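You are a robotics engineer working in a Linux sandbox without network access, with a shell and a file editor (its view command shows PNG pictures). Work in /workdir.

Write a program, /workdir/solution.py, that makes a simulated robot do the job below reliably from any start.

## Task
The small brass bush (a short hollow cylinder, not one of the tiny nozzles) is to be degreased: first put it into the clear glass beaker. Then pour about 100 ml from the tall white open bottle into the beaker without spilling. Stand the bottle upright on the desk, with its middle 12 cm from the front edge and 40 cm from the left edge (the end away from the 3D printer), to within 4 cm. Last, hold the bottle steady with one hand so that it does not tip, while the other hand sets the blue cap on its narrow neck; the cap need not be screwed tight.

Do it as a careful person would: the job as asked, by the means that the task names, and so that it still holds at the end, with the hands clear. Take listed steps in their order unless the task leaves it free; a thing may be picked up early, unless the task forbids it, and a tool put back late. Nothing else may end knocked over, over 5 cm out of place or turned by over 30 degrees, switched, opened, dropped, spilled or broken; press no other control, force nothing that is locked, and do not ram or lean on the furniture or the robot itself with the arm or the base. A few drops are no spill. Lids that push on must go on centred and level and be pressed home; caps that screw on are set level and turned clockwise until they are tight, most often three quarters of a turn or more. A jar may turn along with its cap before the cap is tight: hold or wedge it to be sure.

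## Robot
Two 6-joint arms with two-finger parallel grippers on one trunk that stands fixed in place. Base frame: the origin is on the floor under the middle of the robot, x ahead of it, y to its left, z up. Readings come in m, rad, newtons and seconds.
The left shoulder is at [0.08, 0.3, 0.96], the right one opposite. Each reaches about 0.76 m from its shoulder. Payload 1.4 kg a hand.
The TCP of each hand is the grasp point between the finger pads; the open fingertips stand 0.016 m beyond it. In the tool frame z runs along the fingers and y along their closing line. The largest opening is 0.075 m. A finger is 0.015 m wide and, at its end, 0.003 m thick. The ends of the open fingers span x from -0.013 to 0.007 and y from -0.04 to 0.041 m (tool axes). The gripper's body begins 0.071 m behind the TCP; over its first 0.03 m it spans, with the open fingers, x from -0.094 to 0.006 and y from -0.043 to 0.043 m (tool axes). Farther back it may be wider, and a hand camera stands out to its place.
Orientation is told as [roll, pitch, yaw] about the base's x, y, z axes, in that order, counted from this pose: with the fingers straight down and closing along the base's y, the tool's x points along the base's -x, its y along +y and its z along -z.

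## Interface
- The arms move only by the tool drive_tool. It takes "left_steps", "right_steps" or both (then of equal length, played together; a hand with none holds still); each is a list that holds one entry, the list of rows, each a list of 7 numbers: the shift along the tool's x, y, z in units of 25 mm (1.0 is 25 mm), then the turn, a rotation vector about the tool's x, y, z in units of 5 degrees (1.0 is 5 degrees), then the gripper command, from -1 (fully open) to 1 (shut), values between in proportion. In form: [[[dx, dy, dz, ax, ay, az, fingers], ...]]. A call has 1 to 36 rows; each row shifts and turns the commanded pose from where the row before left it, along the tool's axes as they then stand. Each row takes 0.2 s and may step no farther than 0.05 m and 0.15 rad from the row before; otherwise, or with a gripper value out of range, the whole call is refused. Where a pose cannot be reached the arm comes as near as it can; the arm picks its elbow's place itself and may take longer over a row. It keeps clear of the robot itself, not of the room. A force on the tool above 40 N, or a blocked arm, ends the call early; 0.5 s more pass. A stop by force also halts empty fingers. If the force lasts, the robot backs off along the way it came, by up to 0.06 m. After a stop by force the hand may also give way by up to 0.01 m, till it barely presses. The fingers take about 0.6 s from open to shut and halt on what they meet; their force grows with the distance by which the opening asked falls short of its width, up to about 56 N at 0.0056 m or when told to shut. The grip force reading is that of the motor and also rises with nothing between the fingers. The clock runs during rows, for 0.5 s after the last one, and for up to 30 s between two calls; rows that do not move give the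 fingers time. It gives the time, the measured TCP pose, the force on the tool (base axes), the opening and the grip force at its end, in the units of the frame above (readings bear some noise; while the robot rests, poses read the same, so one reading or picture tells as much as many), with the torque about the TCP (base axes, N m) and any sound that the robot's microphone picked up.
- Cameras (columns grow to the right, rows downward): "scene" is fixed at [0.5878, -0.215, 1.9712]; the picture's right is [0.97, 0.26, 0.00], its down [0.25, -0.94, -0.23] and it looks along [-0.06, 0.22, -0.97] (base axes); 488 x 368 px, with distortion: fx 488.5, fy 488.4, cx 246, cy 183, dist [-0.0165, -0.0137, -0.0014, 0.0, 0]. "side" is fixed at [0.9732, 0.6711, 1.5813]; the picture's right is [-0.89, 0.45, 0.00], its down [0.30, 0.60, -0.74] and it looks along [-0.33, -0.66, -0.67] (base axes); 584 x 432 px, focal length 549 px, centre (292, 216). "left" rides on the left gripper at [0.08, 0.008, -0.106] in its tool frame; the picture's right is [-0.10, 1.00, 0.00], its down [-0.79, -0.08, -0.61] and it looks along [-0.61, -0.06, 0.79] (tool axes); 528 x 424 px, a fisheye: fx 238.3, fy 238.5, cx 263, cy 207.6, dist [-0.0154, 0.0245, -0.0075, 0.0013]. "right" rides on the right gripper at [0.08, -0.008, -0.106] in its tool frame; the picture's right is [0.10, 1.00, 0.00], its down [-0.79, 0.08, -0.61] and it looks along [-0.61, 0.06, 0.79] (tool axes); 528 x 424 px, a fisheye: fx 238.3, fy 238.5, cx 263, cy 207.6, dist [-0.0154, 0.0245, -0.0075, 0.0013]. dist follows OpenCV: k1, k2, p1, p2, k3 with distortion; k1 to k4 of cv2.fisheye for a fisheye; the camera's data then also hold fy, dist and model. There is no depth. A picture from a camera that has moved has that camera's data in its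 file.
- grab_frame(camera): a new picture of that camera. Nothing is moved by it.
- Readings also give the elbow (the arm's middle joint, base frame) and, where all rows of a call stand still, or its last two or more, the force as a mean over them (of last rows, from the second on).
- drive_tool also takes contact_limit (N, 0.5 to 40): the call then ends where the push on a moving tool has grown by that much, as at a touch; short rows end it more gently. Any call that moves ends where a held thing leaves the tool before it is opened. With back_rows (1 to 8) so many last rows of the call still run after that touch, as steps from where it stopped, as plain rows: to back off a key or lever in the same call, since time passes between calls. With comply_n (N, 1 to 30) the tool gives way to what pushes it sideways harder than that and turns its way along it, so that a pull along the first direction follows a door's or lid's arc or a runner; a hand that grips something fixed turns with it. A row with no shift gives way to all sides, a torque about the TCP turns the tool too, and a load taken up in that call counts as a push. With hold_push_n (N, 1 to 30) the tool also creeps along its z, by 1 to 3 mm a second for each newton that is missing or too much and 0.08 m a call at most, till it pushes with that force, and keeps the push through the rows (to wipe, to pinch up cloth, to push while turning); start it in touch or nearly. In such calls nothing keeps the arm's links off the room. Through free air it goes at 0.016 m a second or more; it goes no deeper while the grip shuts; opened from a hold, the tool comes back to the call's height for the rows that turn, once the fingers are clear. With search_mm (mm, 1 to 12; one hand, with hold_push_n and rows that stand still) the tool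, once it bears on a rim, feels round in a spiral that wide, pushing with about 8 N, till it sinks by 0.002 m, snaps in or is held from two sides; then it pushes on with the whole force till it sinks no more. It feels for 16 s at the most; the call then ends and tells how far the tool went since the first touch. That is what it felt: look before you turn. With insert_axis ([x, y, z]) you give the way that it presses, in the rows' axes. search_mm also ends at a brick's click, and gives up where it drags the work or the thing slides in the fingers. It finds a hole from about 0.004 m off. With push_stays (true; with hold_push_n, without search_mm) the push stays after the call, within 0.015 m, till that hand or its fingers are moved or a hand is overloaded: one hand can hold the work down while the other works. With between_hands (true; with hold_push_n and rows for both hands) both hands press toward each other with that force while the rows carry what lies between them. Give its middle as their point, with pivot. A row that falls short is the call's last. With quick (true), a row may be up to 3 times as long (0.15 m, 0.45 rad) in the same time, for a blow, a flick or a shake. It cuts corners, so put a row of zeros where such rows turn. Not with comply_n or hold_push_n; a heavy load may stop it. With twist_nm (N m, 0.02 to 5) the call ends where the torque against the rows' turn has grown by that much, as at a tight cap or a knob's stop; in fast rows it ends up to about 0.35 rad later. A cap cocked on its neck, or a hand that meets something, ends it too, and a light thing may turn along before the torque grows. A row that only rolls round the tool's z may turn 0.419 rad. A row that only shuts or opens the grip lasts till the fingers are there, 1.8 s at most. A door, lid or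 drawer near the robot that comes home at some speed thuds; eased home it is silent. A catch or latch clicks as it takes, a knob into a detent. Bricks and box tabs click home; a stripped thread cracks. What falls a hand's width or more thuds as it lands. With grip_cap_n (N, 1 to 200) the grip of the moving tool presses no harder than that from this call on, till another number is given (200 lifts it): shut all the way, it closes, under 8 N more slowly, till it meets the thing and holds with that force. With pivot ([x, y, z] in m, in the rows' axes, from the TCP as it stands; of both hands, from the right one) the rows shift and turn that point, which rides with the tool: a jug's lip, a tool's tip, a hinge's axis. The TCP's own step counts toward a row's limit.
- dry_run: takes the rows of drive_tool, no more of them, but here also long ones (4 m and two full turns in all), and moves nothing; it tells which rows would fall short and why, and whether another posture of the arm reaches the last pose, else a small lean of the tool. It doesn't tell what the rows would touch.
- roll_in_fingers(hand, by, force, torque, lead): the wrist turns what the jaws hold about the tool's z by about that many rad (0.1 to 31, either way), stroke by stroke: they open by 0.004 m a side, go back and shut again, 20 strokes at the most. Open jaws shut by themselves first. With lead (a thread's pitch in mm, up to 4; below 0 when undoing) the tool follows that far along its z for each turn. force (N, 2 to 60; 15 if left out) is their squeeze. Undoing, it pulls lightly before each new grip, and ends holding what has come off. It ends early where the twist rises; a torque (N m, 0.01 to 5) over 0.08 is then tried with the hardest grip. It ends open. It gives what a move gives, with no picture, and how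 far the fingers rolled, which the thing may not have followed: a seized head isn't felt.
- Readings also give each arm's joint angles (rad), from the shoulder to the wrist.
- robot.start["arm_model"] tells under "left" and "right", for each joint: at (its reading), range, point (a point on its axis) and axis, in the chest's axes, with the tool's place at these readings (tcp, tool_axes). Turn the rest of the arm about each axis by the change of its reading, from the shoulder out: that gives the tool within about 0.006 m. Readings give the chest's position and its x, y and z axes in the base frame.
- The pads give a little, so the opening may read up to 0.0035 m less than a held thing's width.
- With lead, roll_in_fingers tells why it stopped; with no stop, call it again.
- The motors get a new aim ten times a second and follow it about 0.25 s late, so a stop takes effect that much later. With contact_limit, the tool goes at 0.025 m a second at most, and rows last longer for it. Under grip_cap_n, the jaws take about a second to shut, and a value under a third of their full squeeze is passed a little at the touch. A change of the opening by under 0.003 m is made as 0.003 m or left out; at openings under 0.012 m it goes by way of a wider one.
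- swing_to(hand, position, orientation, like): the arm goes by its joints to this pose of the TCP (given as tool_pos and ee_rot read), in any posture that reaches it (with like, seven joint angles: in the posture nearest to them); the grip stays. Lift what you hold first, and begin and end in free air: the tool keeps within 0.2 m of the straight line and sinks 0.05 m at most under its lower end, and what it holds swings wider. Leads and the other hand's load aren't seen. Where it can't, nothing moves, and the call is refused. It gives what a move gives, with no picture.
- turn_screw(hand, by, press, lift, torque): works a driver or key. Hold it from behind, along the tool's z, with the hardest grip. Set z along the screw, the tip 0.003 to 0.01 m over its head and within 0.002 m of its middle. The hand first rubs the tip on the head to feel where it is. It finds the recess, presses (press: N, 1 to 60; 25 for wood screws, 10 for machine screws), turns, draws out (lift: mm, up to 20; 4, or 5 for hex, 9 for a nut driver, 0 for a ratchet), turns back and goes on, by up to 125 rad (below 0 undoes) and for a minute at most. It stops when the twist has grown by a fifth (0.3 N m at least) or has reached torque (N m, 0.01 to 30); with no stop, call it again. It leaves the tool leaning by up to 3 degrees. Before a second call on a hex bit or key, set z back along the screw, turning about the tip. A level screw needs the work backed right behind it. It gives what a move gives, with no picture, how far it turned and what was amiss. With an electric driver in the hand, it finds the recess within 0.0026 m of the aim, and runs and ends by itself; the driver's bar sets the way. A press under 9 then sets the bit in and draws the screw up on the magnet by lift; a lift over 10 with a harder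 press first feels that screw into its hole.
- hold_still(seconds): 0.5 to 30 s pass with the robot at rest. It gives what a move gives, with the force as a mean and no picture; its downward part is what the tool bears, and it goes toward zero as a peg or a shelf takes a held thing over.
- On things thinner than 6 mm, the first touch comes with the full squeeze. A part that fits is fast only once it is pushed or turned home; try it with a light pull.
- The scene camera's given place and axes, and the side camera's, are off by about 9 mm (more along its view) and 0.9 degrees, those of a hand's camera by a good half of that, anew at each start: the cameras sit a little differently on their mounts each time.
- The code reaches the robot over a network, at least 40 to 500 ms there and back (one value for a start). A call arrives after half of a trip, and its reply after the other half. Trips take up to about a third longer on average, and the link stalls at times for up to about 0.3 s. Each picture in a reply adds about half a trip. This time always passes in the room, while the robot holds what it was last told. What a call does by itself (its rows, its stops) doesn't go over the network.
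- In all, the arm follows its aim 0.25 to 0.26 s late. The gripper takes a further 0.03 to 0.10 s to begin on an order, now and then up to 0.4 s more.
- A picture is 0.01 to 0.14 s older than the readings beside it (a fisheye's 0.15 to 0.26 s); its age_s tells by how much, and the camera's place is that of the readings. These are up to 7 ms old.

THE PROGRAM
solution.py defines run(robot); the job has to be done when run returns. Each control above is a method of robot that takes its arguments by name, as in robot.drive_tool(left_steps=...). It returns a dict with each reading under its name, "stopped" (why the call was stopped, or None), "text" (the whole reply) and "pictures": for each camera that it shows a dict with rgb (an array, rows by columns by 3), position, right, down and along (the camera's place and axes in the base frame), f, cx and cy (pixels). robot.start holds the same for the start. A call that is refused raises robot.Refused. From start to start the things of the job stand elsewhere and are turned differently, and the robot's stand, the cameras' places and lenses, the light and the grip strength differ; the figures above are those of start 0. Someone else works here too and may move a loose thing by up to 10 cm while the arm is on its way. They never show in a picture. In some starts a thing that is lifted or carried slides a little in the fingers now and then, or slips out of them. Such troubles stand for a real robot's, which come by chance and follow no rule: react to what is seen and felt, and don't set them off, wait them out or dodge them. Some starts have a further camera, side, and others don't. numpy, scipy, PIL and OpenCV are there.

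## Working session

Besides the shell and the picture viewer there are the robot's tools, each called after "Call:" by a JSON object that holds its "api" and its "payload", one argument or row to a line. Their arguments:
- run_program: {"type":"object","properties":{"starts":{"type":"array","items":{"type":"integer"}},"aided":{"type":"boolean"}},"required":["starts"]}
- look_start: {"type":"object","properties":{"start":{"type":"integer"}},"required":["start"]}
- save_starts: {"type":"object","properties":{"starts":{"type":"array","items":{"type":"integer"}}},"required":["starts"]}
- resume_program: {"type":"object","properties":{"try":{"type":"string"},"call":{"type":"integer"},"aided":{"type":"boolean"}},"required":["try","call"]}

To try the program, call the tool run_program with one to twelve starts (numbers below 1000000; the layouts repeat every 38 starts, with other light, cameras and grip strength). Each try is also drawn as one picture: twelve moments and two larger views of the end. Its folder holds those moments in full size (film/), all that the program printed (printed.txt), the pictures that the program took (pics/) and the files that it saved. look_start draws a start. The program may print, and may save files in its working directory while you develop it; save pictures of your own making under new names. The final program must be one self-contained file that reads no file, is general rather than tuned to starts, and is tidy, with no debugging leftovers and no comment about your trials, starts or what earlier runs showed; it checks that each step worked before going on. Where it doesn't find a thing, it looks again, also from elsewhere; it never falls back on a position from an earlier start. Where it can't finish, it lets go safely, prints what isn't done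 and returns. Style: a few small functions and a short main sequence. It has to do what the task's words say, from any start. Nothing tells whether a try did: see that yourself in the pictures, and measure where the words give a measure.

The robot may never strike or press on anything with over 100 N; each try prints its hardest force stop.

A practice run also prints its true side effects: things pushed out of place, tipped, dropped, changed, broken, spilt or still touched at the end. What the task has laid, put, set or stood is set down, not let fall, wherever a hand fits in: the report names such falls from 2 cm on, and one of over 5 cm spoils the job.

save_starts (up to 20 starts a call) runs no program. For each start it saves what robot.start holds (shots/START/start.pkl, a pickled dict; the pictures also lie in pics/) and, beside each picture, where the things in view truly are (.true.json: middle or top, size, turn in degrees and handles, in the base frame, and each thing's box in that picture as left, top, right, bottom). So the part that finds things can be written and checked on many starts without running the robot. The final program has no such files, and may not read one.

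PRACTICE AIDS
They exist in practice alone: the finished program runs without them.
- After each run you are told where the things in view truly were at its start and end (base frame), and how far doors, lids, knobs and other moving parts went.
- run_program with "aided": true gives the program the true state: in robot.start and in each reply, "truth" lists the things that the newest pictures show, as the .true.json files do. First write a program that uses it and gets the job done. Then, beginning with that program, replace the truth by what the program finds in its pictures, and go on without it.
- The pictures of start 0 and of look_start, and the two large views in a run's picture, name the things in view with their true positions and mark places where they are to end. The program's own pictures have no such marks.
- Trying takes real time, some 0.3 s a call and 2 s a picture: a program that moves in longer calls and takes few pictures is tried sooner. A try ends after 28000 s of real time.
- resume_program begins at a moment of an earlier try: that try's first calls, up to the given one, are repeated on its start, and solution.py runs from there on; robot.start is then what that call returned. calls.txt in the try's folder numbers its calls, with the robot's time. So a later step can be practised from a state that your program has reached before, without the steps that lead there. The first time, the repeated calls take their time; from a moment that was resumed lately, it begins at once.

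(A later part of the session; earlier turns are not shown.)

```bash
cd /workdir && cat dev/src/10_geom.py dev/src/20_see.py
```

```text
"""Degrease the brass bush: bush into the beaker, pour 100 ml, stand the bottle, set its cap on.

The hand cameras do all the finding. The same pictures calibrate the arms, whose readings are
some degrees off: the room's straight edges give a camera's bearing, the things give its place.
Poses are 4 x 4 matrices in the base frame; most helpers also take stacks of them.
"""
from contextlib import suppress
from copy import copy
from dataclasses import dataclass
from functools import lru_cache

import cv2
import numpy as np
from numpy import radians
from numpy.linalg import inv, norm
from scipy.optimize import least_squares
from scipy.spatial import cKDTree
from scipy.spatial.transform import Rotation

X, Y, Z = np.eye(3)
DESK_HEIGHT = 0.75
DESK_DEPTH = 0.60


class Trouble(Exception):
    """A step cannot be finished."""


class Setback(Trouble):
    """A step has gone wrong in a way that another try may mend."""


# ---------------------------------------------------------------- poses

def shift(offset):
    offset = np.asarray(offset, float)
    pose = np.tile(np.eye(4), offset.shape[:-1] + (1, 1))
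    pose[..., :3, 3] = offset
    return pose


def turn(axis, angle=1.0):
    vector = np.asarray(axis, float) * np.asarray(angle, float)[..., None]
    pose = shift(0 * vector)
    pose[..., :3, :3] = Rotation.from_rotvec(vector.reshape(-1, 3)).as_matrix().reshape(vector.shape + (3,))
    return pose


def place(pose):
    return pose[..., :3, 3]


def rotation_vector(pose):
    return Rotation.from_matrix(pose[..., :3, :3].reshape(-1, 3, 3)).as_rotvec().reshape(place(pose).shape)


def carry(pose, points):
    return points @ pose[..., :3, :3].swapaxes(-1, -2) + place(pose)[..., None, :]


def unit(vectors):
    return vectors / (norm(vectors, axis=-1, keepdims=True) + 1e-12)


def pointing(yaw, tilt):
    """The hand's bearing with a level closing line and the fingers tilted forward from straight down."""
    return turn(Z, yaw) @ turn(Y, np.pi - np.asarray(tilt))


def line(start, end, step=0.02):
    """Poses along the straight way from start (left out) to end."""
    way, twist = place(end) - place(start), rotation_vector(inv(start) @ end)
    count = int(max(norm(way), 0.25 * norm(twist)) / step) + 1
    share = np.arange(1, count + 1) / count
    return shift(share[:, None] * way) @ start @ turn(twist, share)


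def grid(*axes):
    """All combinations of the given values, as one flat array for each axis."""
    return [a.ravel() for a in np.meshgrid(*axes, indexing='ij')]


# ---------------------------------------------------------------- kinematics

LINKS = np.array([0.264, 0.2522, 0.0739])
ELBOW_KINK = 0.2402
LEAST_BEND = 0.3            # a straighter elbow does not come to rest
WRIST_TO_TCP = np.array([0.044, 0.0, 0.1666])
JOINT_LOW = np.array([-1.9, -1.5, ELBOW_KINK + LEAST_BEND, -1.5, -1.5, -2.0])
JOINT_HIGH = np.array([1.9, 2.0, 3.0, 1.5, 1.5, 2.0])


def skeleton(base, joints):
    """Shoulder, elbow, forearm's end and wrist, and the tool's pose."""
    azimuth, pitches = joints[..., 0], np.cumsum(joints[..., 1:4], -1)
    slopes = pitches - [0, ELBOW_KINK, 0]
    outward = np.stack([np.cos(azimuth), np.sin(azimuth), 0 * azimuth], -1)[..., None, :]
    links = (LINKS * np.sin(slopes))[..., None] * outward + (LINKS * np.cos(slopes))[..., None] * Z
    bones = base + np.cumsum(np.concatenate([0.02 * outward, links], -2), -2)
    tool = (shift(bones[..., 3, :]) @ turn(Z, azimuth) @ turn(Y, pitches[..., 2])
            @ turn(X, joints[..., 4]) @ turn(Z, joints[..., 5]) @ shift(WRIST_TO_TCP))
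    return bones, tool


def solve_joints(base, tool, least_bend=0.0):
    """Joint angles for a tool pose, or for the nearest one where it is too far."""
    wrist = place(tool @ shift(-WRIST_TO_TCP)) - base
    azimuth = np.arctan2(wrist[..., 1], wrist[..., 0])
    m = turn(Z, -azimuth) @ tool
    pitch = np.arctan2(m[..., 0, 2], m[..., 2, 2]) % (2 * np.pi)
    out = np.hypot(wrist[..., 0], wrist[..., 1]) - 0.02 - LINKS[2] * np.sin(pitch)
    up = wrist[..., 2] - LINKS[2] * np.cos(pitch)
    a, b = LINKS[:2]
    bend = np.arccos(np.clip((out ** 2 + up ** 2 - a * a - b * b) / (2 * a * b), -1, np.cos(least_bend)))
    shoulder = np.arctan2(out, up) - np.arctan2(b * np.sin(bend), a + b * np.cos(bend))
    elbow = bend + ELBOW_KINK
    return np.stack([azimuth, shoulder, elbow, pitch - shoulder - elbow,
                     -np.arcsin(np.clip(m[..., 1, 2], -1, 1)), np.arctan2(m[..., 1, 0], m[..., 1, 1])], -1)


# ---------------------------------------------------------------- shapes

@dataclass(eq=False)
class Thing:
    """A solid of revolution. Its own frame has the origin under its middle and z up its axis."""
    name: str
    profile: tuple        # (radius, height) from the foot to the top
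    tint: tuple           # the mix of log red, green and blue in which it outshines the desk
    contrast: float       # by about how much at the least

    @property
    def radius(self):
        return self.profile[0][0]

    @property
    def height(self):
        return self.profile[-1][1]


GREY = (1 / 3, 1 / 3, 1 / 3)
BUSH = Thing('brass bush', ((0.008, 0), (0.008, 0.016)), (1, 0, -1), 0.6)
BEAKER = Thing('beaker', ((0.035, 0), (0.035, 0.095)), GREY, 0.15)
BOTTLE = Thing('bottle', ((0.033, 0), (0.033, 0.110), (0.0135, 0.137), (0.0135, 0.155)), GREY, 0.8)
CAP = Thing('cap', ((0.017, 0), (0.017, 0.016)), (-1, 0, 1), 0.6)


def outline(thing, eye, detail=6):
    """Points round a thing's silhouette as seen from eye, both in its own frame."""
    radius, height = np.array(thing.profile, float).T
    away, above = norm(eye[..., :2], axis=-1, keepdims=True), eye[..., 2:]
    flare = np.diff(radius) / np.diff(height)
    grazing = np.arccos(np.clip((radius[1:] + flare * (above - height[1:])) / away, -1, 1))
    grazing = np.concatenate([np.pi * (above < 0), grazing, np.pi * (above > height[-1])], -1)
    knots = 2 * len(radius)
    blend = np.maximum(0, 1 - abs(np.arange((knots - 1) * detail + 1)[:, None] / detail - np.arange(knots)))
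    blend = np.concatenate([blend, blend[-2::-1]])
    angle = np.repeat(grazing, 2, -1)[..., 1:-1] @ blend.T
    angle[..., len(blend) // 2 + 1:] *= -1
    angle += np.arctan2(eye[..., 1:2], eye[..., :1])
    radius, height = blend @ np.repeat(radius, 2), blend @ np.repeat(height, 2)
    return np.stack([radius * np.cos(angle), radius * np.sin(angle), height + 0 * angle], -1)


# Cross-sections along the tool's z: (z, least x, most x, thickness). A finger's start at its pad.
FINGER = ((0.016, -0.011, 0.006, 0.003), (0.0, -0.022, 0.006, 0.009), (-0.02, -0.04, 0.006, 0.019),
          (-0.03, -0.06, 0.006, 0.025), (-0.042, -0.097, 0.006, 0.031), (-0.06, -0.097, 0.006, 0.031))
PALM = ((-0.06, -0.097, 0.008, 0.045), (-0.085, -0.097, 0.008, 0.045))
MOTOR = ((-0.085, -0.074, -0.014, 0.03), (-0.17, -0.074, -0.014, 0.03))
FINGERTIP = np.array([0.006, 0.0015, 0.016])
CAMERA_RADIUS = 0.016


def hand_parts(opening):
    """The corners of each cross-section of the two fingers, the palm and the motor."""
    def sections(rows, inner, sign):
        return np.array([[(x, sign * y, z) for x, y in ((back, inner(t)), (front, inner(t)), (front, outer), (back, outer))]
                         for z, back, front, t in rows for outer in [max(inner(t), 0) + t]])
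    return ([sections(FINGER, lambda t: opening / 2, sign) for sign in (1, -1)]
            + [sections(rows, lambda t: -t, 1) for rows in (PALM, MOTOR)])


# ---------------------------------------------------------------- pictures

class View:
    """A picture from a hand's camera, with the joint readings that go with it."""

    def __init__(self, arm, picture, opening):
        self.arm, self.opening = arm, opening
        self.joints = solve_joints(arm.base, camera_pose(picture) @ inv(arm.mount))
        self.focal = np.array([picture['f'], picture['fy']])
        self.centre = np.array([picture['cx'], picture['cy']])
        angle = np.linspace(0, 1.3, 300)
        self.lens = angle, angle * np.polyval([*picture['dist'][::-1], 1], angle ** 2)
        self.rgb = cv2.GaussianBlur(picture['rgb'].astype(np.float32), (0, 0), 0.6)
        self.logs = np.log(self.rgb + 6)
        self.free = self.unhidden()
        self.lines = self.straight_edges()

    @property
    def camera(self):
        return arm_model(self.arm.base, self.joints, self.arm.errors)[1] @ mount_model(self.arm.mount, self.arm.errors)

    def pixels(self, points):
        """Where points of the camera's frame show."""
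        off_axis = np.hypot(points[..., 0], points[..., 1]) + 1e-9
        bent = np.interp(np.arctan2(off_axis, points[..., 2]), *self.lens)
        return points[..., :2] * (bent / off_axis)[..., None] * self.focal + self.centre

    def rays(self, pixels):
        flat = (pixels - self.centre) / self.focal
        angle = np.interp(norm(flat, axis=-1, keepdims=True), *self.lens[::-1])
        return np.concatenate([unit(flat) * np.sin(angle), np.cos(angle)], -1)

    def project(self, points):
        return self.pixels(carry(inv(self.camera), points))

    def unhidden(self):
        """1 where the picture shows the room, 0 on the own hand and outside the lens."""
        free = np.zeros(self.rgb.shape[:2], np.float32)
        cv2.circle(free, self.centre.astype(int).tolist(), int(1.08 * self.focal[0]), 1, -1)
        to_camera = inv(mount_model(self.arm.mount, self.arm.errors))
        for part in hand_parts(self.opening):
            for pair in zip(part, part[1:]):
                corners = np.concatenate(pair)
                points = (corners[:, None] + corners).reshape(-1, 3) / 2
                cv2.fillConvexPoly(free, cv2.convexHull(self.pixels(carry(to_camera, points)).astype(np.int32)), 0)
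        return cv2.erode(free, np.ones((9, 9)), borderValue=0)

    def without(self, points, margin=3):
        """This view with what covers these points left out."""
        view, cover = copy(self), np.zeros_like(self.free)
        cv2.fillConvexPoly(cover, cv2.convexHull(self.project(points).round().astype(np.int32)), 1)
        view.free = self.free * (1 - cv2.dilate(cover, np.ones((2 * margin + 1, 2 * margin + 1))))
        return view

    def straight_edges(self):
        """For each straight edge: the normal of its plane, the ray to its middle, its angular error."""
        grey = (16 * np.sqrt(self.rgb.mean(-1))).clip(0, 255).astype(np.uint8)
        ends = cv2.createLineSegmentDetector(cv2.LSD_REFINE_STD, 1.0, 0.6, 1.0).detect(grey)[0]
        ends = np.zeros((0, 2, 2)) if ends is None else ends.reshape(-1, 2, 2)
        length = norm(ends[:, 0] - ends[:, 1], axis=-1)
        keep = (length > 14) & (sample(self.free, ends).min(-1) > 0.5)
        rays = self.rays(ends[keep])
        return unit(np.cross(rays[:, 0], rays[:, 1])), unit(rays.sum(1)), 0.005 + 0.35 / length[keep]


def camera_pose(picture):
    axes = np.array([picture['right'], picture['down'], picture['along']]).T
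    return shift(picture['position']) @ turn(Rotation.from_matrix(axes).as_rotvec())


def sample(image, pixels):
    flat = np.float32(pixels).reshape(-1, 2)
    sheet = np.resize(flat, (len(flat) // 1024 + 1, 1024, 2))
    values = cv2.remap(image, sheet, None, cv2.INTER_LINEAR).reshape(-1, *image.shape[2:])
    return values[:len(flat)].reshape(pixels.shape[:-1] + image.shape[2:])


def pieces(pixels):
    """Middles, outward normals and lengths of the pieces of an outline in the picture."""
    step = np.diff(pixels, axis=-2)
    return pixels[..., 1:, :] - step / 2, unit(step[..., ::-1] * [-1, 1]), norm(step, axis=-1)


def silhouette(view, thing, pose, detail):
    to_camera = inv(view.camera) @ pose
    points = outline(thing, place(inv(to_camera)), detail)
    return points, *pieces(view.pixels(carry(to_camera, points)))


def match(views, thing, poses, width):
    """How well the thing stands out at each pose, from -1 to 1; hidden outline counts for nothing."""
    total, seen = 0, 0
    for view in views:
        _, middle, normal, length = silhouette(view, thing, poses, 4)
        weight = sample(view.free, middle) * length / length.sum(-1, keepdims=True)
        shade = cv2.GaussianBlur(view.logs @ np.float32(thing.tint), (0, 0), width / 3)
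        step = sample(shade, middle - width * normal) - sample(shade, middle + width * normal)
        score = np.interp(step / thing.contrast, (-1, 1, 4, 8), (-1, 1, 1, 0))
        if thing is BOTTLE:         # before the light wall, a faint edge of either sign has to do
            along = width * normal[..., ::-1] * [-1, 1]
            askew = sample(shade, middle - along) - sample(shade, middle + along)
            score = np.where(abs(step) < 0.5, 0.8 * (step ** 2 - askew ** 2) / (step ** 2 + askew ** 2 + 0.01), score)
        total = total + (weight * score).sum(-1)
        seen = seen + weight.sum(-1)
    return total / np.maximum(seen, 0.7 * np.sqrt(len(views)))


def search(views, thing, low, high, width=2.0, taken=()):
    """The best place on the desk between two corners and off the taken (spot, radius) pairs, and its match."""
    for step in (0.005, 0.0015):
        x, y = grid(*[np.arange(a, b + step, step) for a, b in zip(low, high)])
        feet = np.stack([x, y, np.full_like(x, DESK_HEIGHT)], -1)
        scores = np.concatenate([match(views, thing, shift(part), width)
                                 for part in np.array_split(feet, len(feet) // 4000 + 1)])
        for spot, radius in taken:
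            scores[norm(feet - spot, axis=-1) < radius + thing.radius - 0.005] = -1
        best = feet[scores.argmax()]
        low, high = best[:2] - 0.006, best[:2] + 0.006
    return best, scores.max()


def trace(view, thing, pose, span):
    """Looks across the expected outline for the real one.

    Gives outline points in the thing's frame, the planes through the lens that they
    are seen in, and the share of the outline that each stands for.
    """
    points, middle, normal, length = silhouette(view, thing, pose, 10)
    across = np.arange(-span - 1, span + 1.01, 0.25)
    comb = middle[:, None] + across[:, None] * normal[:, None]
    colour, shade = sample(view.rgb, comb), sample(view.logs, comb) @ thing.tint
    jump = norm(colour[:, :-8] - colour[:, 8:], axis=-1)
    rise = jump / 45 if thing is BOTTLE else (shade[:, :-8] - shade[:, 8:]) / thing.contrast
    strength = jump * np.clip(rise, 0, 1)
    peak = (strength * np.exp(-0.5 * (across[4:-4] / span) ** 2)).argmax(1)
    rows = np.arange(len(peak))
    near = np.maximum(strength - 0.7 * strength[rows, peak, None], 0) * (abs(np.arange(strength.shape[1]) - peak[:, None]) < 6)
    edge = middle + (near @ across[4:-4] / (near.sum(1) + 1e-9))[:, None] * normal
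    along = normal[:, ::-1] * [-1, 1]
    askew = norm(sample(view.rgb, edge + 2 * along) - sample(view.rgb, edge - 2 * along), axis=-1) / (jump[rows, peak] + 1e-9)
    good = (rise[rows, peak] > 0.3) & (askew < 0.7) & (sample(view.free, edge) > 0.5) & (length > 0.05)
    planes = unit(np.cross(view.rays(edge), view.rays(edge + along)))
    return ((points[1:] + points[:-1]) / 2)[good], planes[good], (length / length.sum())[good]


def soften(errors, scale=1.0):
    """Residuals whose squares grow only slowly for outliers."""
    return np.sign(errors) * scale * np.sqrt(np.log1p((errors / scale) ** 2))


def off_plane(points, planes):
    """How far points of the camera's frame lie from their planes, in about pixels."""
    return 240 * (unit(points) * planes).sum(-1)


def measure(views, thing, pose, slack, lean=1e-4, spans=(5, 3, 2)):
    """Fits a thing's pose to its outlines. Gives the pose, the traces and the share of outline that fits."""
    middle = shift(Z * thing.height / 2)
    lenses = [inv(view.camera) for view in views]
    prior = np.r_[np.broadcast_to(slack, 3), lean, lean, 0.25]       # the last is the blur's share in the size, in pixels

    def moved(change):
        return shift(change[:3]) @ pose @ middle @ turn([*change[3:5], 0]) @ inv(middle)

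    def misses(change):
        return np.concatenate([off_plane(carry(lens @ moved(change), points), planes)
                               for lens, (points, planes, _) in zip(lenses, traces)]) + change[5]

    change = np.zeros(6)
    for span in spans:
        traces = [trace(view, thing, moved(change), span) for view in views]
        shares = np.concatenate([share for _, _, share in traces])
        change = least_squares(lambda c: np.r_[soften(misses(c), span / 4) * 10 * np.sqrt(shares), c / prior],
                               change, x_scale=prior, method='lm').x
    return moved(change), traces, shares[abs(misses(change)) < 1].sum() / len(views)


def fingertips(view):
    """The fingertips that stand out against a light wall, as (point of the tool, ray) pairs."""
    found = []
    to_camera = inv(mount_model(view.arm.mount, view.arm.errors))
    for sign in (1, -1) if view.opening > 0.03 else (0,):
        tip = (FINGERTIP + Y * view.opening / 2) * [1, sign, 1]
        pixel, root = view.pixels(carry(to_camera, np.array([tip, tip + [0, sign * 0.004, -0.02]])))
        outward = unit(pixel - root)
        along, across = np.mgrid[-30:22:0.25, -24:24:0.25]
        window = pixel + along[..., None] * outward + across[..., None] * outward[::-1] * [-1, 1]
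        grey = sample(view.rgb.mean(-1), window)
        dark, light = np.percentile(grey[:40], 5), np.median(grey[-60:])
        _, labels, stats, _ = cv2.connectedComponentsWithStats(np.uint8(grey < (dark + light) / 2))
        if light < 1.6 * dark or len(stats) < 2:
            continue
        finger = labels == 1 + stats[1:, cv2.CC_STAT_AREA].argmax()
        end = finger & (along > along[finger].max() - 3)
        if along[end].max() < 20 and np.ptp(across[end]) < 10:
            found.append((tip, view.rays(window[end].mean(0) + outward)))
    return found


# ---------------------------------------------------------------- calibration

# An arm's errors: six joint offsets, the sag of three joints, the camera's turn and shift
# on its mount, the shoulder's shift. Together they leave the TCP about where it reads at the home pose.
USUAL_ERRORS = np.r_[radians([0.8, 1.6, 1.8, 4, 2, 4, 0.6, 0.9, 0.7, 0.5, 0.5, 0.5]), 0.004, 0.004, 0.006, 0.04, 0.03, 0.02]
LEVERS = np.array([[1, 0, 0], [0.7, 1, 0], [0.3, 0.4, 1]])


def joint_errors(joints, errors):
    sag = np.sin(np.cumsum(joints[..., 1:4], -1) - [0, ELBOW_KINK, 0]) @ LEVERS * errors[..., 6:9]
    return errors[..., :6] + sag @ np.eye(6)[1:4]


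def mount_model(mount, errors):
    return mount @ shift(errors[..., 12:15]) @ turn(errors[..., 9:12])


def arm_model(base, joints, errors):
    return skeleton(base + errors[..., None, 15:], joints + joint_errors(joints, errors))


def stack(groups, widths):
    """Joins the groups' arrays column by column, with a first column that tells each row's group."""
    columns = [np.concatenate([np.zeros((0, w)), *[np.reshape(g[i], (-1, w)) for g in groups]])
               for i, w in enumerate(widths)]
    return np.repeat(np.arange(len(groups)), [len(g[0]) for g in groups]).astype(int), *columns


def calibrate(arms, views, sightings, scales=(1,)):
    """Fits the arms' errors and the things' places to all that was seen.

    A sighting is (view, spot, trace); a spot is the foot of a thing, which is updated in place.
    """
    spots = list({id(spot): spot for _, spot, _ in sightings}.values())
    arm_of = [arms.index(view.arm) for view in views]
    bases = np.array([view.arm.base for view in views])[:, None]
    joints, mounts = np.array([view.joints for view in views]), np.array([view.arm.mount for view in views])
    line_view, normals, middles, spread = stack([view.lines for view in views], (3, 3, 1))
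    which, points, planes, shares = stack([seen for _, _, seen in sightings], (3, 3, 1))
    edge_view = np.array([views.index(view) for view, _, _ in sightings], int)[which]
    edge_spot = np.array([[id(s) for s in spots].index(id(spot)) for _, spot, _ in sightings], int)[which]
    tip_arm, tips, tip_rays = stack([([t for t, _ in arm.tips], [r for _, r in arm.tips]) for arm in arms], (3, 3))
    start = np.concatenate([arm.errors for arm in arms] + [spot[:2] for spot in spots])
    count = len(arms) * len(USUAL_ERRORS)
    shoulders, homes = np.array([arm.base for arm in arms])[:, None], np.array([arm.home for arm in arms])

    def residuals(values, scale):
        errors, feet = values[:count].reshape(len(arms), -1), values[count:].reshape(-1, 2)
        cameras = arm_model(bases, joints, errors[arm_of])[1] @ mount_model(mounts, errors[arm_of])
        axes = cameras[line_view, :3, :3]
        askew = np.einsum('nij,nj->ni', axes, normals) / np.sqrt(1.05 - np.einsum('nij,nj->ni', axes, middles) ** 2)
        askew = np.take_along_axis(askew, abs(askew).argmin(1)[:, None], 1) / spread
        in_room = points + np.c_[feet, np.full(len(feet), DESK_HEIGHT)][edge_spot]
        missed = off_plane(carry(inv(cameras)[edge_view], in_room[:, None])[:, 0], planes)
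        lenses = inv(mount_model(np.array([arm.mount for arm in arms]), errors))
        return np.r_[0.5 * scale * np.tanh(askew[:, 0] / scale),
                     soften(missed, scale ** 2) * 5 * np.sqrt(shares[:, 0]),
                     soften(800 * (unit(carry(lenses[tip_arm], tips[:, None])[:, 0]) - tip_rays), 3 * scale).ravel(),
                     place(arm_model(shoulders, homes, errors)[1] - skeleton(shoulders, homes)[1]).ravel() / 0.002,
                     (errors / USUAL_ERRORS).ravel(), (values - start)[count:] / 0.1]

    values = start
    for scale in scales:
        values = least_squares(residuals, values, args=(1.5 * scale,), x_scale=0.01, method='lm', ftol=1e-4).x
    for arm, errors in zip(arms, values[:count].reshape(len(arms), -1)):
        arm.errors = errors
    for spot, foot in zip(spots, values[count:].reshape(-1, 2)):
        spot[:2] = foot
```

```bash
cd /workdir && cat dev/src/30_scene.py dev/src/40_steps.py
```

```text
# ---------------------------------------------------------------- the desk

WORK_AREA = np.array([[0.15, -0.36], [0.9, 0.36]])
DESK_MIDDLE = np.array([0.17, -0.3, 0.0])           # from the desk's front left corner


def on_desk(point):
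    return np.array([point[0], point[1], DESK_HEIGHT])


def edge_contrast(views, axis, level, span, outward):
    """How clearly, in the best view, the dark desk ends along each line at which coordinate axis has a level."""
    points = np.zeros((len(level), 40, 3)) + DESK_HEIGHT * Z
    points[..., axis], points[..., 1 - axis] = level[:, None], np.linspace(*span, 40)
    best = 0
    for view in views:
        inner, outer = (view.project(points + side * outward * np.eye(3)[axis]) for side in (-0.006, 0.006))
        above = (level - place(view.camera)[axis]) * outward > 0
        weight = sample(view.free, inner) * sample(view.free, outer) * above[:, None]
        shade = view.logs.mean(-1)
        best = np.maximum(best, weight * np.clip(2 * (sample(shade, outer) - sample(shade, inner)), 0, 1))
    return best


def find_corner(views):
    """The desk's front left corner; or None."""
    fronts = np.arange(0.05, 0.6, 0.002)
    depthwise = (edge_contrast(views, 0, fronts, (-0.15, 0.2), -1).mean(-1)
                 + edge_contrast(views, 0, fronts + DESK_DEPTH, (-0.05, 0.2), 1).mean(-1))
    front = fronts[depthwise > 0.9 * depthwise.max()].mean()
    lefts = np.arange(0.1, 0.55, 0.002)
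    unbroken = np.quantile(edge_contrast(views, 1, lefts, (front + 0.05, front + DESK_DEPTH - 0.05), 1), 0.3, axis=-1) > 0.4
    if depthwise.max() < 0.6 or not unbroken.any():
        return None
    return np.array([front, lefts[unbroken & (lefts < lefts[unbroken][0] + 0.02)].mean(), DESK_HEIGHT])


class Scene:
    """Where the things stand, and the views that tell so."""

    def __init__(self, arms):
        self.arms, self.views, self.sightings = arms, [], []
        self.spots, self.corner = {}, None
        self.loose = [BOTTLE, CAP, BUSH, BEAKER]        # the things that are either on the desk or in a hand

    def refit(self, scales=(1,)):
        calibrate(self.arms, self.views, self.sightings, scales)

    def sight(self, view, thing, spot, slack=0.004):
        """Enters the thing's outline in this view as evidence, if it shows well at that spot."""
        pose, (seen,), share = measure([view], thing, shift(spot), slack)
        if share > 0.4:
            self.sightings.append((view, spot, seen))
        return place(pose) if share > 0.4 else None

    def first_fit(self):
        """Calibrates from scratch by the two things that a single picture shows for sure."""
        self.sightings = []
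        self.refit((8, 4, 2, 1))
        for thing in (CAP, BOTTLE):
            finds = []
            for view in self.views:
                foot, score = search([view], thing, *WORK_AREA, width=3.5)
                pose, (seen,), share = measure([view], thing, shift(foot), 0.02, spans=(8, 5, 3, 2))
                if score > 0.5 and share > 0.5:
                    finds.append((view, place(pose), seen))
            if finds:
                spot = on_desk(np.median([foot for _, foot, _ in finds], axis=0))
                self.sightings += [(view, spot, seen) for view, foot, seen in finds if norm(foot - spot) < 0.07]
        self.refit((4, 2, 1))

    def study(self):
        """Finds the desk and the things in all views so far. Tells whether none is missing."""
        self.first_fit()
        self.corner = find_corner(self.views)
        if self.corner is None:
            return False
        self.spots, self.sightings = {}, []
        for thing in self.loose:
            spot, score = search(self.views, thing, *self.desk_area(), taken=self.taken(thing))
            DBG(thing.name, round(score, 2), end=' ')
            if score > 0.35:
                self.spots[thing] = spot
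                for view in self.views:
                    self.sight(view, thing, spot)
        self.refit()
        return len(self.spots) == len(self.loose)

    def desk_area(self):
        return self.corner[:2] + [0, -0.66], self.corner[:2] + [DESK_DEPTH, 0]

    def taken(self, but):
        """Where the other things leave no room for this one. The bush has room in the beaker."""
        return [(spot, thing.radius) for thing, spot in self.spots.items()
                if thing is not but and {but, thing} != {BUSH, BEAKER}]

    def space(self, arm, skip=(), more=(), other=None):
        """What the arm must keep clear of. other may give the other arm's joints and hand as they will be."""
        if self.corner is None:
            blocks = [box((0.15, -1, 0), (1, 1, 0.9))]
        else:
            blocks = [*FURNISHINGS + np.r_[self.corner, np.zeros(4)]]
        for thing, spot in self.spots.items():
            if thing not in skip:
                blocks += [post(*spot[:2], radius, height, spot[2]) for radius, height in thing.profile[1::2]]
        partner = self.partner(arm)
        return Space(arm, [TRUNK, *blocks, *more], arm_balls(partner, *other or (partner.joints, partner.hand)))

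    def partner(self, arm):
        return self.arms[1 - self.arms.index(arm)]

    def holder(self, thing):
        return next((arm for arm in self.arms if arm.load is thing), None)

    def free_arms(self):
        return [arm for arm in self.arms if arm.load is None]

    def travel(self, arm, pose, speed=1.0):
        """Takes the hand to the pose by a clear way."""
        for _ in range(3):
            route = self.space(arm).route(pose, arm.hand)
            if route is None:
                break
            if all(arm.follow(joints, speed) for joints in route if abs(joints - arm.joints).max() > 0.03):
                return arm.settle(pose, 0.004, 3)
        raise Setback(f'the {arm.name} arm finds no clear way')

    def park(self, arm):
        arm.rise()
        self.travel(arm, posture(arm, *PARKED))

    def find(self, view, thing, foot, lead=None):
        """The thing's foot near the given one, and its trace; or None.

        With lead, a place farther off is taken instead if its match is better by that much.
        """
        if thing is BEAKER and BOTTLE in self.spots:
            view = view.without(self.spots[BOTTLE] + thing_points(BOTTLE))
        eye = on_desk(place(view.camera))
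        width = np.clip(0.9 / norm(foot - place(view.camera)), 2, 6)
        near, score = search([view], thing, foot[:2] - 0.012, foot[:2] + 0.012, width)
        if lead and score + lead < 1 and sample(view.free, view.project(foot + thing_points(thing))).mean() > 0.3:
            other, rival = search([view], thing, foot[:2] - 0.13, foot[:2] + 0.13, width, [*self.taken(thing), (eye, 0.04)])
            if rival > score + 0.1: DBG('    find', thing.name, round(score, 2), round(rival, 2), (other - foot).round(3))
            if rival > max(score + lead, 0.55):
                near, score = other, rival
        pose, (seen,), share = measure([view], thing, shift(near), 0.005, spans=(8, 5, 3, 2))
        self.last = round(score, 2), round(share, 2); DBG(end='')
        if score > (0.35 if norm(place(pose) - foot) < 0.015 else 0.55) and share > (0.25 if score > 0.85 else 0.42):
            return place(pose), seen
        return None

    def watch(self, arm, target):
        """Takes a picture and learns from it. Makes sure that the target is where it was."""
        view, expected = arm.look(), self.spots[target].copy()
        for thing, spot in list(self.spots.items()):
            found = self.find(view, thing, spot, 0.2 if thing is target else 0.45)
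            if thing is target: DBG('    watch', thing.name, *self.last, found and (1e3 * (found[0] - spot)).round(1))
            if found:
                if norm(found[0] - spot) > 0.02:
                    DBG('  MOVED', thing.name, (found[0] - spot).round(3))
                    self.spots[thing] = on_desk(found[0])
                self.sightings.append((view, self.spots[thing], found[1]))
            elif thing is target:
                del self.spots[thing]
        self.views.append(view)
        self.refit()
        if target not in self.spots or norm(self.spots[target] - expected) > 0.015:
            raise Setback(f'the {target.name} is not where it was')

    def glance(self, arm, thing, foot):
        """The foot of a thing close by, as seen from where the hand is now; None if it is not there."""
        view = arm.look()
        found = self.find(view, thing, foot)
        DBG('    glance', thing.name, *self.last, found and (1e3 * (found[0] - foot)).round(1), 'elbow', np.degrees(arm.joints[2]).round())
        if not found:
            return None
        change, sight = found[0] - foot, unit(foot - place(view.camera))
        change -= 0.7 * (change @ sight) * sight        # a picture tells the bearing better than the range
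        return foot + change if norm(change) < 0.012 else None

    def seek(self, thing):
        """Looks all over the desk for a thing that is not where it was."""
        for lookouts in LOOKOUTS:
            for arm in self.arms:
                if arm.load is BOTTLE:
                    continue
                if arm.load is None:
                    arm.open()
                views = []
                for lookout in lookouts:
                    with suppress(Setback):
                        self.travel(arm, posture(arm, *lookout))
                        views.append(arm.look())
                self.park(arm)
                spot, score = search(views, thing, *self.desk_area(), taken=self.taken(thing)) if views else (None, 0)
                DBG('  seek', thing.name, arm.name, score, spot)
                if score > 0.5:
                    self.spots[thing] = spot
                    return
        raise Trouble(f'the {thing.name} is not found')


# ---------------------------------------------------------------- survey

# Poses of the left hand, mirrored for the right one: x, y, z, and yaw and tilt in degrees.
PARKED = (0.27, 0.33, 1.03, 0, 12)
LOOKOUTS = (((0.28, 0.17, 1.0, -18, 10), (0.42, 0.02, 1.0, -12, 20), (0.52, 0.12, 1.0, -62, 30)),
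            ((0.4, 0.2, 1.0, -35, 20), (0.54, 0.1, 0.99, -5, 38), (0.42, -0.03, 0.98, -35, 30)))


def posture(arm, x, y, z, yaw, tilt):
    return shift([x, y * arm.side, z]) @ pointing(radians(yaw) * arm.side, radians(tilt))


def sight_fingertips(scene, arm):
    """Holds the fingers up against the wall, open and shut, to learn how the camera sits."""
    for across in (0.08, 0.02, 0.14):
        arm.follow(arm.joints_for(posture(arm, 0.48, across * arm.side, 0.99, -5, 50)))
        for width in (0, FULL_OPENING):
            arm.open(width)
            view = arm.look()
            arm.tips += fingertips(view)
        scene.views.append(view)
        if len(arm.tips) >= 3:
            break


def survey(scene):
    """Looks over the desk with both hands, from more places if need be, until all things are found."""
    for arm in scene.arms:
        arm.glide(posture(arm, *PARKED), speed=1.0)
    for lookouts in LOOKOUTS:
        for arm in scene.arms:
            for lookout in lookouts:
                arm.follow(arm.joints_for(posture(arm, *lookout)))
                scene.views.append(arm.look())
            if not arm.tips:
                sight_fingertips(scene, arm)
            arm.follow(arm.joints_for(posture(arm, *PARKED)))
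        if scene.study():
            return
    raise Trouble('not all things are found')


# ---------------------------------------------------------------- picking up

PAD = np.array([-0.003, 0.0, 0.009])       # where the fingertips bear on a small thing


def pinches(arm, thing, spot, opening, tilts, rolls):
    """What speaks against each way to just above a fingertip grasp of a small thing; and the ways, from its foot."""
    yaw, tilt, roll, back, short = grid(radians(np.arange(-80, 81, 10)), radians(tilts), radians(rolls),
                                        (0, 0.03, 0.055), (0, 0.003, 0.007))
    beyond = 0.005 * (roll != 0) + 0.003 * (arm.misses % 3) - short     # rolled fingers squeeze out what they barely reach
    edge = shift(FINGERTIP[0] * X)
    grasps = (turn(Z, yaw + arm.azimuth(spot)) @ shift(np.outer(beyond, X)) @ pointing(0, tilt) @ shift(-PAD)
              @ edge @ turn(Z, roll) @ inv(edge))
    shut, wide = (carry(grasps, FINGERTIP + np.outer([half, -half - 0.003], Y))[..., 2].min(-1)
                  for half in (thing.radius - 0.0015, opening / 2 + 0.0015))
    floor = np.minimum(wide, place(grasps @ arm.mount)[:, 2] - CAMERA_RADIUS)
    overlap = thing.height - 2 * thing.radius * np.tan(np.arcsin(abs(grasps[:, 2, 1]))) - 0.3 * (shut - wide) - (wide - floor)
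    away = 0.055 * Z + back[:, None] * unit(arm.base - spot)
    ways = shift(away[:, None] * [[1], [0.35], [0]] + (0.003 - floor)[:, None, None] * Z) @ grasps[:, None]
    faults = (np.exp(1 - overlap / 0.003) + 0.2 * roll ** 2 + 15000 * short ** 2 + 0.01 * (abs(yaw) + abs(tilt - 0.5)) + 0.2 * back
              + 0.5 * risk(arm.room(shift(spot) @ ways[:, 1])))
    keep = faults < 2
    return faults[keep], ways[keep]


def close_in(scene, arm, thing, way):
    """Takes the hand along a way that is given from the thing's foot, by sight. Gives that foot."""
    scene.travel(arm, shift(scene.spots[thing]) @ way[0])
    scene.watch(arm, thing)
    foot = scene.spots[thing]
    arm.settle(shift(foot) @ way[0])
    for pose in way[1:]:
        foot = scene.glance(arm, thing, foot)
        if foot is None or not arm.glide(shift(foot) @ pose, 0.015):
            arm.glide(shift(scene.spots[thing]) @ way[0])
            raise Setback(f'the {thing.name} is not reached')
        arm.settle(shift(foot) @ pose, 0.0015, 4)
        DBG('  at', (1e3 * (place(arm.pose) - place(shift(foot) @ pose))).round(1))
    return foot


def pick_up(scene, thing, plan, force):
    """Grasps and lifts the thing as plan(scene) says, unless it is held already. Gives the arm that holds it."""
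    if scene.holder(thing):
        return scene.holder(thing)
    arm, opening, way = plan(scene)
    arm.open(opening)
    foot = close_in(scene, arm, thing, way)
    if thing is not BOTTLE:
        arm.land(shift(foot) @ way[-1])
    DBG('  landed', (1e3 * (place(arm.pose) - place(shift(foot) @ way[-1]))).round(1))
    arm.squeeze(force)
    arm.load, arm.hold = thing, inv(arm.pose) @ shift(foot)
    DBG('  grasped', arm.opening)
    with suppress(Setback):
        if arm.holds:
            arm.glide(shift(0.04 * Z) @ arm.pose if thing is BOTTLE else shift(foot) @ way[0])
            del scene.spots[thing]
            arm.misses = 0
            return arm
    scene.spots[thing], arm.misses = on_desk(foot), arm.misses + 1
    arm.open(opening)
    arm.glide(shift(foot) @ way[0])
    raise Setback(f'the {thing.name} does not stay in the fingers')


# ---------------------------------------------------------------- the bush

def plan_bush(scene):
    """The arm, the opening and the way to grasp the bush. A rolled hand reaches farther."""
    spot, options = scene.spots[BUSH], []
    for arm in scene.free_arms():
        later = min(plan_drop(scene, arm)[0], 3)
        for opening, tilts, rolls in ((0.04, (0, 15, 30, 40, 45, 48, 50, 52, 54, 56, 58), (0,)),
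                                      (0.03, np.arange(52, 72, 2), (-40, -30, -20, 20, 30, 40))):
            faults, ways = pinches(arm, BUSH, spot, opening, tilts, rolls)
            faults += risk(scene.space(arm, [BUSH]).margins(shift(spot) @ ways, Hand(opening)))
            options.append(best_of(faults + later, ways) + (arm, opening))
            if (faults < 0.2).any():
                break
    fault, way, arm, opening = choose(options, 'the bush is out of reach')
    DBG('  plan_bush', round(fault, 2), arm.name, opening, 'yaw,tilt,roll', np.degrees(Rotation.from_matrix(way[-1][:3, :3]).as_euler('ZYZ') * [1, -1, 1] + [0, np.pi, 0]).round(), 'z', place(way[-1])[2].round(4), 'elbow', np.degrees(arm.joints_for(shift(spot) @ way)[:, 2]).round())
    return arm, opening, way


def plan_drop(scene, arm):
    """What speaks against the way that takes the bush deepest into the beaker; and that way, from the beaker's foot."""
    spot = scene.spots[BEAKER]
    held = PAD if arm.load is None else place(arm.hold @ shift(Z * BUSH.height / 2))
    yaw, tilt, ahead = grid(radians(np.arange(-60, 61, 15)), radians(np.arange(0, 95, 5)), np.arange(-0.016, 0.017, 0.004))
    steep = np.minimum(tilt, radians(40))           # from a flat hand the beaker would be seen before the light wall
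    poses, lookouts = (turn(Z, yaw + arm.azimuth(spot)) @ shift(np.outer(ahead - 0.36 * (np.sin(tilt) - np.sin(t)), X))
                       @ pointing(0, t) @ shift(-held) for t in (tilt, steep))
    fingers = hand_points(0.026, 0.005)
    points = carry(poses, fingers[fingers[:, 2] > -0.035])
    depth = np.where(norm(points[..., :2], axis=-1) > BEAKER.radius - 0.006, points[..., 2], 1).min(-1) - 0.003
    ways = shift(BEAKER.height * Z) @ np.stack([shift(0.04 * Z) @ lookouts, shift(0.03 * Z) @ poses,
                                                shift(np.outer(-depth, Z)) @ poses], 1)
    faults = (risk(scene.space(arm, [BEAKER]).margins(shift(spot) @ ways, Hand(0.026))) + risk(0.02 - abs(ahead)) / 2
              - 20 * depth + 0.01 * abs(yaw))
    i = faults.argmin(); DBG('  plan_drop', faults[i].round(2), np.degrees([yaw[i], tilt[i]]), ahead[i].round(3), 'depth', depth[i].round(3))
    return best_of(faults, ways)


def bush_inside(view, foot):
    """Whether a patch of brass shows on the floor of the beaker."""
    x, y = grid(*[np.linspace(-1, 1, 60) * BEAKER.radius] * 2)
    pixels = view.project(foot + np.c_[x, y, np.full(len(x), 0.012)][np.hypot(x, y) < BEAKER.radius - 0.004])
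    shade = sample(view.logs, pixels) @ BUSH.tint
    brass = (shade > np.median(shade) + BUSH.contrast / 2) * sample(view.free, pixels)
    DBG('  bush_inside', brass.mean().round(3))
    return brass.mean() > 0.02


def drop_bush(scene):
    if BUSH in scene.spots and norm(scene.spots[BUSH] - scene.spots[BEAKER]) < BEAKER.radius:
        del scene.spots[BUSH]
    else:
        arm = pick_up(scene, BUSH, plan_bush, 20)
        fault, way = plan_drop(scene, arm)
        if fault == np.inf:
            set_down(scene, arm, scene.corner + DESK_MIDDLE, 0.12)
            raise Setback('the beaker is out of reach of the hand that holds the bush')
        foot = close_in(scene, arm, BEAKER, way[:2])
        lookout, above, inside = shift(foot) @ way
        arm.glide(inside, 0.015)
        DBG('  inside', (1e3 * place(arm.pose - inside)).round(1))
        arm.open(0.026)
        arm.glide(above, 0.015)
        arm.glide(lookout)
        if not bush_inside(arm.look(), foot):
            raise Setback('the bush is not seen in the beaker')
    scene.loose.remove(BUSH)
```

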